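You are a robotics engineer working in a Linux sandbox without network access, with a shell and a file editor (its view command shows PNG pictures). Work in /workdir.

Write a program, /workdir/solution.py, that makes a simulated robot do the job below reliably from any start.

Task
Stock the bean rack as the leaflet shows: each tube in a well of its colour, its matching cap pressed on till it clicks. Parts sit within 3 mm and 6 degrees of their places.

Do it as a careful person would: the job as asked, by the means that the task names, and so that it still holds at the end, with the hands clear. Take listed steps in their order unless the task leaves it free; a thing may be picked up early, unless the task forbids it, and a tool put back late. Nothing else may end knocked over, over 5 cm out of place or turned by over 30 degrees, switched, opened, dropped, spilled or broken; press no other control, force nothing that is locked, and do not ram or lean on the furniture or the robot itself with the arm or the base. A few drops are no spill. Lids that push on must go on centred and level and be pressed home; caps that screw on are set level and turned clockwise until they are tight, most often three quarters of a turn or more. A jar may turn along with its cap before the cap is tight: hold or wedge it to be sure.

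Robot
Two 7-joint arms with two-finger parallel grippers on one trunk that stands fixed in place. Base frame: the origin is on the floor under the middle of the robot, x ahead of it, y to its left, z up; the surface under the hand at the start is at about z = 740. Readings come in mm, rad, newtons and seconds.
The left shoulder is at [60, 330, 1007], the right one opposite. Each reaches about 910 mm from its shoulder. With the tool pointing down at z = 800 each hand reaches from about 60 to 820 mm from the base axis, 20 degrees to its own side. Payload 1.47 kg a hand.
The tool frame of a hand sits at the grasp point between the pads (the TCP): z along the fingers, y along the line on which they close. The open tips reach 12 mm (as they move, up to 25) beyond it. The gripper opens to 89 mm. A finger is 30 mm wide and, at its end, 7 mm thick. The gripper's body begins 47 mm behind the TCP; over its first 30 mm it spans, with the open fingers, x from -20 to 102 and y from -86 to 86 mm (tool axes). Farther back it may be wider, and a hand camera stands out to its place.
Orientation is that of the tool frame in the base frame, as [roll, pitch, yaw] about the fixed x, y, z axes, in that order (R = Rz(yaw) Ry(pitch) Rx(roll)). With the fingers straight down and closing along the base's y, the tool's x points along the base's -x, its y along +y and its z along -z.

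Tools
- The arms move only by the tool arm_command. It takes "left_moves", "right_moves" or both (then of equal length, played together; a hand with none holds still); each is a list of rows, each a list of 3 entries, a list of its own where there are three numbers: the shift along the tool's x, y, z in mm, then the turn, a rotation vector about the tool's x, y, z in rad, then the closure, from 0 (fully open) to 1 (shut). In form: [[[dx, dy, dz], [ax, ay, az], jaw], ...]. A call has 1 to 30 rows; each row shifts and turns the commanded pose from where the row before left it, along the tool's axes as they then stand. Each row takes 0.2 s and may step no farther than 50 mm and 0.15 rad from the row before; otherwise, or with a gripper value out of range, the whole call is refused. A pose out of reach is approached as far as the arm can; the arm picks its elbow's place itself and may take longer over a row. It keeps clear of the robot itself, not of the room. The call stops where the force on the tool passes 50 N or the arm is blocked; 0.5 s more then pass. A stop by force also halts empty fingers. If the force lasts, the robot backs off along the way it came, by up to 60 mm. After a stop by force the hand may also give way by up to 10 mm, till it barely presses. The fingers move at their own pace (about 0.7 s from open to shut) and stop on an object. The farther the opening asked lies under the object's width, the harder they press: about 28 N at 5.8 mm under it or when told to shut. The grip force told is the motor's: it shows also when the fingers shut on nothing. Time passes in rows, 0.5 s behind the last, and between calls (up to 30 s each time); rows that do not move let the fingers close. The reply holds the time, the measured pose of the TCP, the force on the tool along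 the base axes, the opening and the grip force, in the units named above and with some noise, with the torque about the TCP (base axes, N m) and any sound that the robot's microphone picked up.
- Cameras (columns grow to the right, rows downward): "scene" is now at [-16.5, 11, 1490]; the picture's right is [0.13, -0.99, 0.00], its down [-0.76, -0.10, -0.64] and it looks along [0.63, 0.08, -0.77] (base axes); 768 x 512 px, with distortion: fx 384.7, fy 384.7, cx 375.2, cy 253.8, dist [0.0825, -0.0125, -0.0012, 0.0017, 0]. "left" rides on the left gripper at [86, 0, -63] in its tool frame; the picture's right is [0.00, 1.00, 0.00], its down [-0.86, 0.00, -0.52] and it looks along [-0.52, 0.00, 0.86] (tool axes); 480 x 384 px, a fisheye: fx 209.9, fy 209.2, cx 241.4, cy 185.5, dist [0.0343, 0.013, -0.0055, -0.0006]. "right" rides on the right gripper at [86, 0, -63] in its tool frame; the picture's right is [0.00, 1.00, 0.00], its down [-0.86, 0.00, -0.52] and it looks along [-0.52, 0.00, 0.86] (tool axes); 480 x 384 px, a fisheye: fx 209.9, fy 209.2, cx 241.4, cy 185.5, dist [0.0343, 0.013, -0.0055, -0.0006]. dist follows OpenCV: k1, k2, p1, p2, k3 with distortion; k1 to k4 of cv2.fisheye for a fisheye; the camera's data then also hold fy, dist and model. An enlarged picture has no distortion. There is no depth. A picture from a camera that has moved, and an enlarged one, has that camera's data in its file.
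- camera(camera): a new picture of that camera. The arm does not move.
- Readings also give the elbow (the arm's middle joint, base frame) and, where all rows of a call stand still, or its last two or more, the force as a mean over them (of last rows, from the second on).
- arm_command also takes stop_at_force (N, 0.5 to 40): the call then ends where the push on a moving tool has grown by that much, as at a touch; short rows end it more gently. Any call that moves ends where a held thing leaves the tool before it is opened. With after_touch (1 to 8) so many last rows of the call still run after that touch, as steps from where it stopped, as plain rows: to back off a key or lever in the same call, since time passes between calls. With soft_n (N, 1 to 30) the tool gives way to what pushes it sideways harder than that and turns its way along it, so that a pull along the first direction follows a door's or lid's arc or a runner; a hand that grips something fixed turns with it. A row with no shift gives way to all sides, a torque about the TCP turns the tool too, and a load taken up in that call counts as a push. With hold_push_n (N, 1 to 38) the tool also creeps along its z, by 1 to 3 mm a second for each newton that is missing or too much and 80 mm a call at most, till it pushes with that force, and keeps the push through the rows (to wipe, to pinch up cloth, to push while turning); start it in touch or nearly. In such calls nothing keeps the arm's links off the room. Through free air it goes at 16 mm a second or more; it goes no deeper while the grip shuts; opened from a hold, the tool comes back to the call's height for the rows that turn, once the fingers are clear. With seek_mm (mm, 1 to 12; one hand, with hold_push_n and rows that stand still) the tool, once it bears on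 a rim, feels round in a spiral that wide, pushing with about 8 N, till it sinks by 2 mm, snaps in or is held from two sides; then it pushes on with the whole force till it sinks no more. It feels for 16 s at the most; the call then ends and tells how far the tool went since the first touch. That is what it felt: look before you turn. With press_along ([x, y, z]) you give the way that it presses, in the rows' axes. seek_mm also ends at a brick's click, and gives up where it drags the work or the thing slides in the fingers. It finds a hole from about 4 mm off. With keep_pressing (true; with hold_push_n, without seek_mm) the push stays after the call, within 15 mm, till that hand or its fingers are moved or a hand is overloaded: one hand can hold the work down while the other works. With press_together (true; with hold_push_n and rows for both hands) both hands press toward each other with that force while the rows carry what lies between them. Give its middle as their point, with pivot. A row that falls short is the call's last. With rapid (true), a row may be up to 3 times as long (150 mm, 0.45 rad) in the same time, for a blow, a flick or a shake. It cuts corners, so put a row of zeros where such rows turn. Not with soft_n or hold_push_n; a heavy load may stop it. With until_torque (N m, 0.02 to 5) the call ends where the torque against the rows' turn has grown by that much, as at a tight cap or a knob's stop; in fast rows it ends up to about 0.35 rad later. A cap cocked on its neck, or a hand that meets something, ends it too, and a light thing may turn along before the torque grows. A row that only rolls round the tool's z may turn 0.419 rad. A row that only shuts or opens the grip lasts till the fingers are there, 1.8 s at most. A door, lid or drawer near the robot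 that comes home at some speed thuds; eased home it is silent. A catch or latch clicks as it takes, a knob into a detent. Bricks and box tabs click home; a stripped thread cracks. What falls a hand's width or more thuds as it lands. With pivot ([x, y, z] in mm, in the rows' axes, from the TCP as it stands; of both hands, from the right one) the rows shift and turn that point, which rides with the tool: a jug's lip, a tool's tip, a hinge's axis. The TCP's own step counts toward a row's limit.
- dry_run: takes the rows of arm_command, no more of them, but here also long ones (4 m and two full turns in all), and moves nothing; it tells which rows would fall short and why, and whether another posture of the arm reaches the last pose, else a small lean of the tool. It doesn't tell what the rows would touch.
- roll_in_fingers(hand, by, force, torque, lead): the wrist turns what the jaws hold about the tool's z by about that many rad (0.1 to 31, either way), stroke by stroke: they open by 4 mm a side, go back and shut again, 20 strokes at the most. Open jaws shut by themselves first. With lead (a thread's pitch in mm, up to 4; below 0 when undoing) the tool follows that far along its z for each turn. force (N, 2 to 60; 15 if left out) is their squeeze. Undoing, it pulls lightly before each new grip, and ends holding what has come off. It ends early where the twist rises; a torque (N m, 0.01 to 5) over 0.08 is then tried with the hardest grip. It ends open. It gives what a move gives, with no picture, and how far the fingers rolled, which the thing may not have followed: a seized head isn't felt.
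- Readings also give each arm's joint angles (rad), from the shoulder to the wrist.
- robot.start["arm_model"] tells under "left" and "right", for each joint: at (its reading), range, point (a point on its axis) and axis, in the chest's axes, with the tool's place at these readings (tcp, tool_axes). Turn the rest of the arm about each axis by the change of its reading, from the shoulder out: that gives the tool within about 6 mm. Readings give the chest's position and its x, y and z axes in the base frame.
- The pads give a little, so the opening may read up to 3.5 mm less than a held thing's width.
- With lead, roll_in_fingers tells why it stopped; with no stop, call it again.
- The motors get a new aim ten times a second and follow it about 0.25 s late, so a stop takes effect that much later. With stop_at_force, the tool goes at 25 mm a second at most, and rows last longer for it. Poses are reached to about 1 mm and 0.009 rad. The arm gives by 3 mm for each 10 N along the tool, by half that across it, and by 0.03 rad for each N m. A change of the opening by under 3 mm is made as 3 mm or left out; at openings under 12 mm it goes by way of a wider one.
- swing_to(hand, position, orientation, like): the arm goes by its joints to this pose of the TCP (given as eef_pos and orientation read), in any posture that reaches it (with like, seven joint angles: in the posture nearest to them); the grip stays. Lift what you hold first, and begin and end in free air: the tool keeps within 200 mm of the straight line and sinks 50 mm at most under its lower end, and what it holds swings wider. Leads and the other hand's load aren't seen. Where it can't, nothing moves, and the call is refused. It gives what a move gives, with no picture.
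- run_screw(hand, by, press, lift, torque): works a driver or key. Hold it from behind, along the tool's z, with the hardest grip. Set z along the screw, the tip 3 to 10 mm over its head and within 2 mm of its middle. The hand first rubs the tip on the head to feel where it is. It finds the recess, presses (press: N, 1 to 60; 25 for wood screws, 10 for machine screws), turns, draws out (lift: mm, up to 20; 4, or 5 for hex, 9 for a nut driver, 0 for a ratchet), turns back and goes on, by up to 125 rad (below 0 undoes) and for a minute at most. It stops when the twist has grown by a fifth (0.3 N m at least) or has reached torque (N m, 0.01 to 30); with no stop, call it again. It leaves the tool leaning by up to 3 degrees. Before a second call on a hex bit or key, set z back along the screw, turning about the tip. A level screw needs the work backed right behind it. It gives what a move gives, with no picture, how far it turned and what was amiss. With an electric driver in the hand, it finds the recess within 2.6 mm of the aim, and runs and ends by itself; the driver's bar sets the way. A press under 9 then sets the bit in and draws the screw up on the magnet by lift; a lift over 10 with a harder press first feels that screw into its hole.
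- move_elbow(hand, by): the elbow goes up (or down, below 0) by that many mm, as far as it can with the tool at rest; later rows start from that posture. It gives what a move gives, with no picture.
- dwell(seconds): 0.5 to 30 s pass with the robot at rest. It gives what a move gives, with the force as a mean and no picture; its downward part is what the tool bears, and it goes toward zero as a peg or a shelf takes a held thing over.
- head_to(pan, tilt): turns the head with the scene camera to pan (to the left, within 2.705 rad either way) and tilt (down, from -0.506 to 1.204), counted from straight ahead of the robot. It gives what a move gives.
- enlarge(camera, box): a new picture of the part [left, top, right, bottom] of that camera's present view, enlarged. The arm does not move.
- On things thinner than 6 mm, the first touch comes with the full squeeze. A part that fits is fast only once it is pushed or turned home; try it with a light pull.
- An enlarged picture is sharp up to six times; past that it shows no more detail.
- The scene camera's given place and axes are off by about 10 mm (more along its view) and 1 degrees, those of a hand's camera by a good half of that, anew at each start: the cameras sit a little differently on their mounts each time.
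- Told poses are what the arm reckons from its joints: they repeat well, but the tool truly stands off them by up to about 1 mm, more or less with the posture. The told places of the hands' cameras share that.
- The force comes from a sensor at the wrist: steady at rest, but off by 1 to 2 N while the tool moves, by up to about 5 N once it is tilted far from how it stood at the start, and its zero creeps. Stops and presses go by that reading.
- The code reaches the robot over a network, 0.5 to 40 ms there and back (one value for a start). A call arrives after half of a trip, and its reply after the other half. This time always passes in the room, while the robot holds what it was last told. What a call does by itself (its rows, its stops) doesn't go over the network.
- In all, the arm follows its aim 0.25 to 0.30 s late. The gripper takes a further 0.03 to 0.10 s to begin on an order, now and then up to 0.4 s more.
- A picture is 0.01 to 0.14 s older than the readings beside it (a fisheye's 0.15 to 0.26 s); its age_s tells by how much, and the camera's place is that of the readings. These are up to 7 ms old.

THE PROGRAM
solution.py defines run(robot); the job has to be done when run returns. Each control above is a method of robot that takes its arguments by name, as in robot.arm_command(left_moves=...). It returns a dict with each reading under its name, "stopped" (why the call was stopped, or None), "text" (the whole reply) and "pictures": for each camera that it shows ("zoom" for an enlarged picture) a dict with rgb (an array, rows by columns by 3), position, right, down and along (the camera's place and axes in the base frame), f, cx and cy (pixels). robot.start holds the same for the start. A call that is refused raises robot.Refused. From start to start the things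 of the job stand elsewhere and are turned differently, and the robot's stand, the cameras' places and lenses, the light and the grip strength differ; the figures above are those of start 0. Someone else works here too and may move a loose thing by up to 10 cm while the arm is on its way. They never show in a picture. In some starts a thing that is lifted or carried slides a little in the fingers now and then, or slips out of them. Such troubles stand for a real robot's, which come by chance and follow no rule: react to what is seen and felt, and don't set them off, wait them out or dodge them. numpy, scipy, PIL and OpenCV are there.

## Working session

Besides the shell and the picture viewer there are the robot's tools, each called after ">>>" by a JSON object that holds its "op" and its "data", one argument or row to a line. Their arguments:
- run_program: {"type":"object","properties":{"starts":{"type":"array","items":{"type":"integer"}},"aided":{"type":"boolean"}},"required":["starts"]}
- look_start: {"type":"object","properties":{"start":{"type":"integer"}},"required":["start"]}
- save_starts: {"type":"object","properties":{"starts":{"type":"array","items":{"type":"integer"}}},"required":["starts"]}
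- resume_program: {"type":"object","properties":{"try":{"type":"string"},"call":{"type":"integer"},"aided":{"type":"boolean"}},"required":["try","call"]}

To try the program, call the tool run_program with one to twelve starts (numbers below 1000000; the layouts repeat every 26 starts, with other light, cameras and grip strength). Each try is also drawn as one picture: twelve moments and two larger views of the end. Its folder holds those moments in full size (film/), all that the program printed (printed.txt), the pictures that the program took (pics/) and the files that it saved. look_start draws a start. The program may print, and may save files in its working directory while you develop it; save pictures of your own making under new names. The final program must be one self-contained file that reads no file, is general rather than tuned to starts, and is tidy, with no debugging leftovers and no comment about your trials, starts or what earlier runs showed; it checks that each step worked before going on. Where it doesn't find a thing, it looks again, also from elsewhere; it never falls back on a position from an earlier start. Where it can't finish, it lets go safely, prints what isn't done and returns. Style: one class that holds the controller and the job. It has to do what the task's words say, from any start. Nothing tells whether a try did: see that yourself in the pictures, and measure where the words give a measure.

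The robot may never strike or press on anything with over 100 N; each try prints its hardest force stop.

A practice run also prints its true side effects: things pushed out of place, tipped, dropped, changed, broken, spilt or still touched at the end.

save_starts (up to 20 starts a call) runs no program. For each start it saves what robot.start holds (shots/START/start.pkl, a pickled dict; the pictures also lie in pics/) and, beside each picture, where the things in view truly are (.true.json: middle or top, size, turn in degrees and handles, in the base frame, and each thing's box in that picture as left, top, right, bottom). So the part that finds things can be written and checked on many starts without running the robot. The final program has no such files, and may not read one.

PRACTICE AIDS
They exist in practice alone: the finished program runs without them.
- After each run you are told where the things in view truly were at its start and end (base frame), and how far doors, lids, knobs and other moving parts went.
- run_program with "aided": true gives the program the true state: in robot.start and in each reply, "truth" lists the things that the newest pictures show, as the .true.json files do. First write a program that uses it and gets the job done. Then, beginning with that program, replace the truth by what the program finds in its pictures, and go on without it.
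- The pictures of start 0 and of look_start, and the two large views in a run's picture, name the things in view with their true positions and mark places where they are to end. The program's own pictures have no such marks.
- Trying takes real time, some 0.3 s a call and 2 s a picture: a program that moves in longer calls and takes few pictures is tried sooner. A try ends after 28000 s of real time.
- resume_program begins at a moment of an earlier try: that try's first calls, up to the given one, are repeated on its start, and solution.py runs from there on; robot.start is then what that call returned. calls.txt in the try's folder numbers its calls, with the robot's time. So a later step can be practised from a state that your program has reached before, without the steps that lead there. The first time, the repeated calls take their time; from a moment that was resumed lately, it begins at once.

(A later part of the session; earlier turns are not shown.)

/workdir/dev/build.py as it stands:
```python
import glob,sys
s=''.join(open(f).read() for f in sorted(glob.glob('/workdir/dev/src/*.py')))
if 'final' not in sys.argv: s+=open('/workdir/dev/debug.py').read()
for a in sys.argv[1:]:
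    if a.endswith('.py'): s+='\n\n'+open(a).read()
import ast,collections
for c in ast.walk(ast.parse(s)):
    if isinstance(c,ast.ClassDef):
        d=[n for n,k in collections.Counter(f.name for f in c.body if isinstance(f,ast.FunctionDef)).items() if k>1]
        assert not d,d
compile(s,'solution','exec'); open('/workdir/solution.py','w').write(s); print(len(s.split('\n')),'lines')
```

```bash
cd /workdir && sed -n '/===== mister 4 try 0/,/===== funnel/p' runs/033_start104/out.txt | cut -c1-190; echo; sed -n '/===== mister 4 try 0/,/===== funnel/p' runs/032_start78/out.txt | cut -c1-190; echo;  sed -n '/===== tube 6 try 0/,/===== cap 5/p' runs/033_start93/out.txt | cut -c1-190
```

```text
1161 1315.2 ===== mister 4 try 0 cpu 240 rss 387
1174 1329.2 inspect left mister [476.5 345.9 755. ] t90.0 sh[0.97 0.99] moved [-0.2  0.2 -0. ] 2
1174 1329.2 take left cost 0.6 lean -90 tilt 0 lift 39 base [38.5  0.  11.8] -> [466. -90. 755.] [-1.  0.  0.]
1178 1338.1     sight mister [476.2 345.7 755. ] t90.0 sh[0.93] dtool [-0.26  0.21 -0.03] dang 0.1
1184 1342.7     sight mister [476.4 345.8 755.2] t90.0 sh[0.87] dtool [ 0.18 -0.13 -0.19] dang 0.1
1187 1347.3    ! arm_command stopped in row 3 (left hand): the held thing left the tool; the commanded pose is now the measured one []
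1187 1347.3 FAIL mister 4 the mister slipped out of the fingers
Setback: the mister slipped out of the fingers
1196 1352.0     rack scene [-0.46  0.62] h -0.02 [0.96]
1223 1372.1 survey 2 + 14 boards 2 9 cpu 265 rss 408
1223 1372.1 ===== mister 4 try 1 cpu 266 rss 408
1236 1399.3 inspect left mister [475.  324.4 755. ] t90.0 sh[0.97 0.95] moved [0.3 0.4 0. ] 2
1236 1399.3 take left cost 0.8 lean -90 tilt 0 lift 39 base [38.5  0.  11.8] -> [476. -90. 755.] [-1.  0.  0.]
1240 1408.2     sight mister [474.9 324.  755. ] t90.0 sh[0.95] dtool [-0.07  0.39 -0.02] dang 0.0
1245 1412.0     sight mister [474.9 324.3 755.2] t90.0 sh[0.9] dtool [-0.03 -0.3  -0.19] dang 0.0
1248 1416.4    held [38.59  0.   12.29] w 29.7
1250 1423.1     follow dt 5.7 z 43 43 168 118 err [ 1.5  -0.5  -1.11] at [438.9 -90.5 884.3] q3 0.31
1252 1424.2     measure_held mister [478.6 -89.7 872.1] t89.9 sh[0.84] dtool [ 1.05 -0.02 -0.52] dang 0.1
1254 1431.8     set_down [436.9 -89.8 767.6] [0.3, -0.3, -0.2] True
1268 1444.5 inspect left mister [475.5 -88.8 755. ] t90.0 sh[0.9  0.94] moved [-0.5  1.2  0. ] 2
1268 1444.5 take left cost 7.0 lean -45 tilt 45 lift 39 base [20.7  0.  43.3] -> [430. -90. 740.] [0. 0. 1.]
1272 1452.2     sight mister [474.6 -89.2 755. ] t90.0 sh[0.87] dtool [-0.64  0.4  -0.66] dang 0.0
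1277 1456.0     sight mister [475.1 -88.9 755. ] t90.0 sh[0.92] dtool [ 0.35 -0.21  0.32] dang 0.1
1280 1460.4    held [20.44 -0.   43.37] w 29.7
1282 1467.4     follow dt 6.0 z 39 37 40 40 err [ 0.27 -0.4   0.64] at [413.9 -90.4 825.7] q3 0.13
1284 1468.4     measure_held mister [430.8 -90.5 780.4] t0.1 sh[0.75] dtool [ 0.04 -0.03  0.42] dang 0.2
1286 1473.0     set_down [412.7 -90.2 786.2] [-0.4, 1.9, -1.2] True
1302 1487.8 inspect left mister [429.8 -89.9 740. ] t0.0 sh[0.81 0.79] moved [-0.2  0.1  0. ] 2
1302 1487.8 take left cost 0.9 lean 0 tilt 0 lift 39 base [ 0.   0.  89.1] -> [659.  47. 750.] [0. 0. 1.]
1306 1495.2     sight mister [429.3 -89.7 740. ] t0.0 sh[0.79] dtool [-0.5   0.07 -0.  ] dang 0.0
1310 1498.0     sight mister [429.2 -89.8 740. ] t0.0 sh[0.81] dtool [-0.04  0.14  0.02] dang 0.0
1313 1502.5    held [ 0.26 -0.   88.72] w 20.0
1315 1507.5     follow dt 4.0 z 39 39 168 167 err [ 0.5  -0.72  1.82] at [659.5  46.4 997.4] q3 -0.14
1317 1508.5     measure_held mister [660.1  46.8 909.1] t0.4 sh[0.84] dtool [ 0.44 -0.27 -0.65] dang 0.4
1319 1509.6     rack left [-0.35 -0.49] h 0.11 [0.98]
1326 1517.0     measure_held mister [659.2  47.2 786.2] t0.6 sh[0.83] dtool [ 0.23 -0.05 -0.43] dang 0.2
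1326 1517.0     rack left [-0.23 -0.23] h 0.31 [0.95]
1328 1522.3     tap mister from [0.13 0.23] at [ 0.3   0.77 12.16] tool [ 0.49 -0.67] False [-0.1, 0.3, -0.5] [-0.06, -0.04, 0.02]
1329 1524.7     tap mister from [0.3  0.77] at [ 0.43 -0.07  0.66] tool [0.39 0.18] False [-1.1, 0.8, 2.6] [-0.03, 0.03, 0.01]
1336 1528.5     rack left [ 0.19 -0.54] h -0.14 [0.92]
1336 1528.5     seen_at mister [658.7  46.1 750. ] t0.1 sh[0.82] dtool [-0.23  0.04 -0.05] dang 0.1
1336 1528.5 ===== funnel 8 try 0 cpu 288 rss 408

1393 1575.9 ===== mister 4 try 0 cpu 372 rss 396
1406 1590.1 inspect left mister [476.5 345.8 755. ] t90.0 sh[0.96 0.93] moved [ 0.4 -0.5  0. ] 2
1406 1590.1 take left cost 0.6 lean -90 tilt 0 lift 39 base [38.5  0.  11.8] -> [466. -90. 755.] [-1.  0.  0.]
1410 1598.1     sight mister [476.3 345.6 755. ] t90.0 sh[0.93] dtool [-0.16  0.24 -0.03] dang 0.2
1414 1601.1     sight mister [475.8 345.9 755.2] t90.0 sh[0.8] dtool [-0.51 -0.26 -0.16] dang 0.1
1417 1605.5    held [38.17  0.   11.61] w 29.5
1419 1614.1     lead True 4 dt 8.6 z 41 40 168 40 err [ 0.68 -0.6  -0.78] dq [-0.29  0.03  0.32 -0.01 -0.22  0.01  0.14]
1421 1615.1     measure_held mister [468.2 -89.7 795.4] t89.9 sh[0.8] dtool [ 1.64  0.15 -1.18] dang 0.1
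1423 1619.8     set_down [426.5 -90.1 766.5] [0.5, -0.4, 0.7] True
1437 1632.6 inspect left mister [465.4 -85.8 755. ] t90.0 sh[0.94 0.94] moved [-0.6  4.2  0. ] 2
1437 1632.6 take left cost 6.5 lean -45 tilt 45 lift 39 base [20.7  0.  43.3] -> [420. -90. 740.] [0. 0. 1.]
1441 1638.7     sight mister [464.4 -85.9 755. ] t90.0 sh[0.9] dtool [-0.72  0.13 -0.74] dang 0.1
1445 1641.7     sight mister [464.5 -85.9 755. ] t90.0 sh[0.89] dtool [ 0.08 -0.08  0.05] dang 0.1
1448 1646.1    held [20.69 -0.   43.32] w 29.3
1449 1652.3     lead True 2 dt 6.2 z 39 32 40 40 err [-0.74 -0.9   0.49] dq [-0.11  0.    0.12 -0.   -0.03  0.04  0.01]
1451 1653.3     measure_held mister [419.4 -90.8 780.2] t0.2 sh[0.77] dtool [ 0.58  0.02 -0.05] dang 0.2
1453 1658.0     set_down [403.9 -90.4 786.9] [0.3, 0.1, 0.7] True
1469 1673.0 inspect left mister [420.6 -90.2 740. ] t0.0 sh[0.79 0.78] moved [ 0.6 -0.2  0. ] 2
1469 1673.0 take left cost 0.6 lean 0 tilt 0 lift 39 base [ 0.   0.  89.1] -> [660.  46. 750.] [0. 0. 1.]
1473 1678.9     sight mister [419.8 -89.7 740. ] t0.0 sh[0.77] dtool [-0.9   0.22 -0.05] dang 0.0
1481 1684.8     sight mister [420.  -89.6 740.1] t0.1 sh[0.86] dtool [ 0.06 -0.24 -0.08] dang 0.0
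1484 1689.2    held [-0.54 -0.   89.78] w 19.7
1485 1694.4     lead True 4 dt 5.2 z 39 39 211 140 err [ 1.27 -1.42  1.22] dq [ 0.1   0.02 -0.2  -0.02  0.14  0.02 -0.06]
1487 1695.4     measure_held mister [661.2  46.3 882.1] t0.5 sh[0.79] dtool [ 0.42 -0.8  -1.14] dang 0.4
1489 1696.4     rack left [-0.87  0.49] h 0.16 [0.93]
1495 1702.1     measure_held mister [659.7  47.9 787.1] t0.7 sh[0.83] dtool [ 1.    0.04 -0.81] dang 0.2
1495 1702.1     rack left [ 0.16 -0.22] h 0.43 [0.85]
1497 1707.5     tap mister from [-0.19 -0.02] at [ 0.58  0.32 11.75] tool [ 0.64 -0.16] False [1.6, 0.0, 0.4] [0.03, 0.03, 0.0]
1498 1710.3     tap mister from [0.58 0.32] at [0.21 0.18 1.65] tool [ 0.25 -0.12] True [0.9, 0.0, 1.2] [0.07, 0.1, -0.01]
1505 1714.1     rack left [ 0.33 -0.27] h -0.12 [0.83]
1505 1714.1     seen_at mister [658.4  46.7 750.1] t0.1 sh[0.82] dtool [-0.77 -0.27 -0.09] dang 0.1
1505 1714.1 ===== funnel 8 try 0 cpu 390 rss 396

 732  802.7 ===== tube 6 try 0 cpu 216 rss 402
 744  815.4 inspect left red tube [791.4 389.5 755.3] t90.0 sh[0.94 0.97] moved [-2.7  1.1  0. ] 7
 744  815.4 take left cost 2.3 lean 110 tilt 21 lift 39 base [-26.3   0.    9.2] -> [449.  10. 755.] [-1.  0.  0.]
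 748  826.6     sight red tube [791.2 389.6 755.3] t90.0 sh[0.97] dtool [-0.2  -0.09 -0.02] dang 0.1
 754  832.5     sight red tube [790.5 389.7 755.2] t90.0 sh[0.97] dtool [-0.65 -0.11 -0.16] dang 0.0
 758  837.7    held [-25.96  -0.     8.96] w 29.6
 758  837.7     lead False
 763  846.0     measure_held red tube [449.    9.6 794.4] t89.8 sh[0.97] dtool [-0.12  0.04  0.66] dang 0.1
 765  850.8     set_down [427.9   9.1 772.8] [-0.3, 0.6, -0.7] True
 780  869.9 inspect right red tube [447.2   8.9 755.3] t90.0 sh[0.94 0.96] moved [-1.8 -1.1  0. ] 7
 780  869.9 take right cost 5.9 lean -45 tilt 45 lift 39 base [49.5  0.  72.1] -> [400.  10. 740.] [0. 0. 1.]
 784  879.4     sight red tube [446.8   8.6 755.3] t90.0 sh[1.] dtool [-0.29  0.27 -0.25] dang 0.2
 788  882.4     sight red tube [447.6   8.9 755.3] t90.0 sh[0.98] dtool [ 0.59 -0.27  0.58] dang 0.1
 791  886.7    ! arm_command stopped in row 3 (right hand): the held thing left the tool; the commanded pose is now the measured one []
 791  886.7 FAIL tube 6 the red tube slipped out of the fingers
Setback: the red tube slipped out of the fingers
 800  893.0     rack scene [1.04 0.01] h -0.00 [0.99]
 827  913.9 survey 7 + 9 boards 2 9 cpu 278 rss 402
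 827  913.9 ===== tube 6 try 1 cpu 279 rss 402
 839  952.1 inspect right red tube [443.    7.3 755.3] t90.0 sh[0.94 0.97] moved [0.1 1.4 0. ] 7
 839  952.1 take right cost 5.9 lean -45 tilt 45 lift 39 base [49.5  0.  72.1] -> [430. -90. 740.] [0. 0. 1.]
 843  961.0     sight red tube [442.8   7.2 755.3] t90.0 sh[1.] dtool [-0.14  0.17 -0.11] dang 0.4
 847  964.0     sight red tube [443.    7.2 755.3] t90.0 sh[0.98] dtool [ 0.15 -0.02  0.14] dang 0.2
 850  968.3    held [49.66  0.   71.98] w 29.6
 852  974.0     follow dt 4.7 z 40 37 65 40 err [0.3  0.19 0.19] at [444.  -81.9 866.2] q3 0.29
 854  975.0     measure_held red tube [430.3 -89.6 779.7] t0.5 sh[0.83] dtool [ 0.45 -0.62  0.13] dang 0.1
 856  979.5     set_down [443.1 -82.1 826.4] [0.6, 0.0, 0.5] True
 871  994.7 inspect left red tube [430.3 -90.8 740. ] t0.0 sh[0.86 0.82] moved [ 0.3 -0.8  0. ] 7
 871  994.7 take left cost 0.8 lean 10 tilt 10 lift 39 base [-12.2   0.   91.5] -> [593. 144. 750.] [0. 0. 1.]
 875 1001.5     sight red tube [429.6 -90.3 740. ] t0.0 sh[0.82] dtool [-0.75  0.12 -0.14] dang 0.0
 880 1005.0     sight red tube [429.5 -90.  740. ] t0.0 sh[0.82] dtool [-0.32 -0.1  -0.07] dang 0.0
 883 1009.2    held [-12.25  -0.    92.05] w 29.6
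 885 1014.2     follow dt 3.9 z 41 41 168 166 err [-1.01 -0.17 -0.97] at [588.5 143.7 997.5] q3 -0.23
 887 1015.2     measure_held red tube [592.7 143.5 905.4] t0.4 sh[0.82] dtool [ 0.53  0.1  -0.29] dang 0.4
 889 1016.3     rack left [-0.31  0.09] h -0.01 [0.98]
 896 1023.4     measure_held red tube [593.4 144.  786.1] t0.7 sh[0.79] dtool [ 0.13 -0.04 -0.07] dang 0.2
 896 1023.4     rack left [-0.66 -0.24] h -0.19 [0.77]
 898 1028.4     tap tube from [0.25 0.  ] at [ 0.25  0.2  12.67] tool [ 0.25 -0.2 ] False [0.0, 0.3, -1.5] [-0.05, -0.03, -0.01]
 899 1030.9     tap tube from [0.25 0.2 ] at [ 0.75 -0.21  0.77] tool [0.75 0.21] False [-1.3, 0.9, 1.3] [-0.1, -0.07, -0.01]
 906 1034.7     rack left [ 0.1  -0.23] h -0.36 [0.78]
 906 1034.7     seen_at red tube [592.7 143.8 750.1] t0.1 sh[0.71] dtool [ 0.1  -0.19 -0.08] dang 0.1
 906 1034.7 ===== tube 7 try 0 cpu 292 rss 402
 918 1047.9 inspect left blue tube [536.5 376.7 755.3] t90.0 sh[0.94 0.96] moved [-0.4 -0.1 -0. ] 6
 918 1047.9 take left cost 0.2 lean -90 tilt 0 lift 39 base [28.   0.  11.8] -> [479. -90. 755.] [-1.  0.  0.]
 922 1057.4     sight blue tube [536.1 376.5 755.3] t90.0 sh[0.91] dtool [-0.39  0.13  0.01] dang 0.0
 927 1061.0     sight blue tube [535.1 376.6 755.3] t90.0 sh[0.84] dtool [-1.02 -0.14 -0.01] dang 0.0
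 930 1065.4    held [28.02 -0.   11.71] w 29.3
 932 1072.8     follow dt 6.6 z 47 40 145 40 err [-0.99  0.3  -0.39] at [450.  -89.7 806.1] q3 0.25
 934 1073.8     measure_held blue tube [477.7 -89.3 793.9] t90.0 sh[0.81] dtool [-0.36 -0.11  0.62] dang 0.2
 936 1078.5     set_down [452.4 -89.9 767. ] [0.2, 0.0, -0.2] True
 950 1092.0 inspect left blue tube [481.7 -89.3 755.3] t90.0 sh[0.96 0.91] moved [2.7 0.7 0. ] 6
 950 1092.0 take left cost 5.9 lean -45 tilt 45 lift 39 base [49.5  0.  72.1] -> [430. -90. 740.] [0. 0. 1.]
 954 1099.5     sight blue tube [480.9 -89.5 755.3] t90.0 sh[0.97] dtool [-0.61  0.18 -0.57] dang 0.1
 959 1103.1     sight blue tube [480.4 -89.5 755.2] t90.0 sh[0.94] dtool [-0.4   0.04 -0.29] dang 0.0
 963 1108.2    held [50.16  0.   71.92] w 29.6
 965 1110.5    ! arm_command stopped in row 5 (left hand): the held thing left the tool; the commanded pose is now the measured one []
 965 1110.5     follow dt 1.3 z 40 37 69 40 err [  1.47  41.95 -24.9 ] at [444.9 -40.3 841.4] q3 0.04
 965 1110.5 FAIL tube 7 the blue tube slipped out of the fingers
Setback: the blue tube slipped out of the fingers
 974 1116.0     rack scene [0.89 0.4 ] h 0.01 [0.97]
1001 1135.5 survey 6 + 10 boards 2 9 cpu 350 rss 402
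1001 1135.5 ===== tube 7 try 1 cpu 350 rss 402
1014 1174.7 inspect left blue tube [502.5 -50.9 755.3] t90.0 sh[0.82 0.91] moved [0.2 1.  0. ] 6
1014 1174.7 take left cost 5.8 lean -45 tilt 45 lift 39 base [49.5  0.  72.1] -> [410.  40. 740.] [0. 0. 1.]
1018 1182.3     sight blue tube [501.8 -51.  755.3] t90.0 sh[0.97] dtool [-0.54  0.06 -0.48] dang 0.1
1022 1185.2     sight blue tube [501.6 -51.3 755.2] t90.0 sh[0.94] dtool [-0.23  0.22 -0.15] dang 0.0
1025 1189.6    held [49.36 -0.   72.05] w 29.6
1027 1195.3     follow dt 4.8 z 39 37 80 40 err [ 1.06 -0.34  1.34] at [426.5  43.8 867.2] q3 0.17
1029 1196.3     measure_held blue tube [410.4  39.7 780.8] t0.2 sh[0.77] dtool [-0.63 -0.24  0.97] dang 0.0
1031 1200.7     set_down [425.1  44.5 827.3] [-0.5, 0.6, -0.6] True
1045 1214.0 inspect left blue tube [409.5  40.4 740. ] t0.0 sh[0.79 0.77] moved [-0.5  0.4  0. ] 6
1045 1214.0 take left cost 0.9 lean 0 tilt 0 lift 39 base [ 0.   0.  92.6] -> [570.  95. 750.] [0. 0. 1.]
1049 1222.8     sight blue tube [408.4  40.7 740. ] t0.0 sh[0.78] dtool [-1.04  0.04 -0.01] dang 0.0
1053 1225.5     sight blue tube [408.1  40.8 740. ] t0.0 sh[0.8] dtool [-0.38 -0.02 -0.01] dang 0.0
1056 1229.8    held [-0.02 -0.   91.78] w 30.0
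1058 1233.7     follow dt 2.9 z 41 41 145 145 err [-0.61 -0.15  0.22] at [570.2  95.  976.8] q3 -0.11
1060 1234.7     measure_held blue tube [570.5  94.7 885. ] t0.5 sh[0.73] dtool [ 0.51 -0.05 -0.16] dang 0.3
1062 1235.8     rack left [-0.24  0.  ] h 0.06 [0.94]
1069 1242.2     measure_held blue tube [570.2  95.4 786.5] t0.7 sh[0.67] dtool [-0.   -0.09 -0.12] dang 0.2
1069 1242.2     rack left [-0.66 -0.03] h -0.19 [0.75]
1072 1249.0     tap tube from [ 0.07 -0.31] at [-0.43 -0.21 11.18] tool [-0.42  0.21] False [0.2, 0.8, -1.0] [-0.12, 0.03, -0.01]
1073 1251.3     tap tube from [-0.43 -0.21] at [-0.03 -0.4   0.68] tool [-0.02  0.4 ] False [-1.2, 0.9, 1.8] [-0.04, 0.01, -0.01]
1080 1255.0     rack left [ 0.02 -0.02] h -0.41 [0.77]
1080 1255.0     seen_at blue tube [569.1  94.9 750.1] t0.0 sh[0.8] dtool [-0.23  0.3  -0.08] dang 0.0
1080 1255.0 ===== cap 5 try 0 cpu 366 rss 402
```

View /workdir/runs/033_start93/film.png

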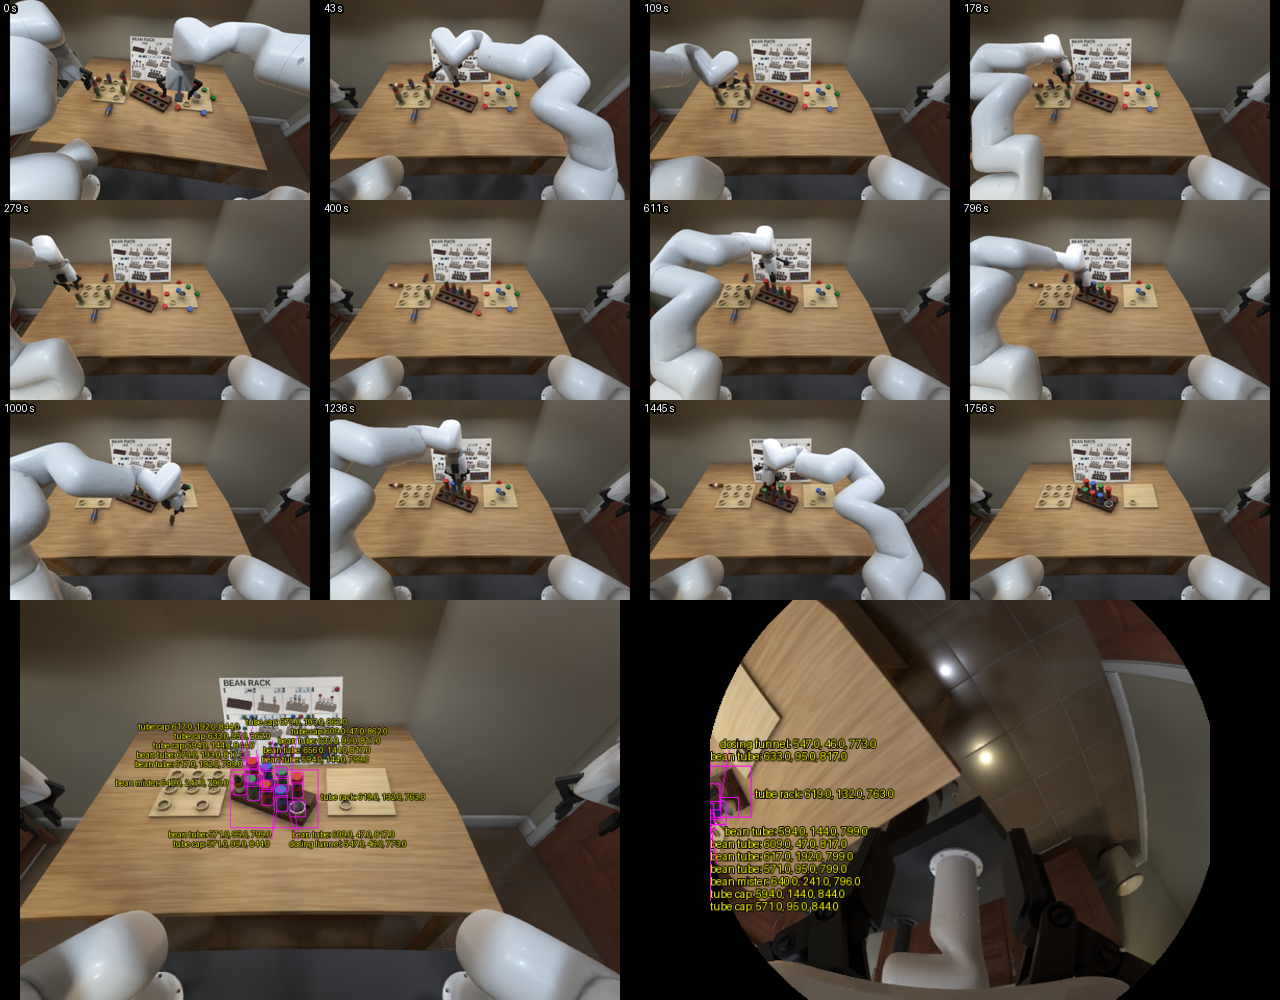

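```bash
cd /workdir/dev && python3 build.py final && cp ../solution.py final_v19.py && wc -l ../solution.py && awk 'length>120' ../solution.py | wc -l && grep -n -i -E "debug|trial|start [0-9]|truth|open\(|imwrite|pickle|TODO" ../solution.py | head -20; python3 -m pyflakes ../solution.py 2>&1 | head; df -h /workdir | tail -1; ls ../runs | tail -8
```

```text
1875 lines
1874 ../solution.py
0
python3.13: No module named pyflakes
/dev/vda        252G  6.9G   75G   9% /
032_start88
032_start90
033_start104
033_start91
033_start93
033_start94
033_start95
033_start96
```

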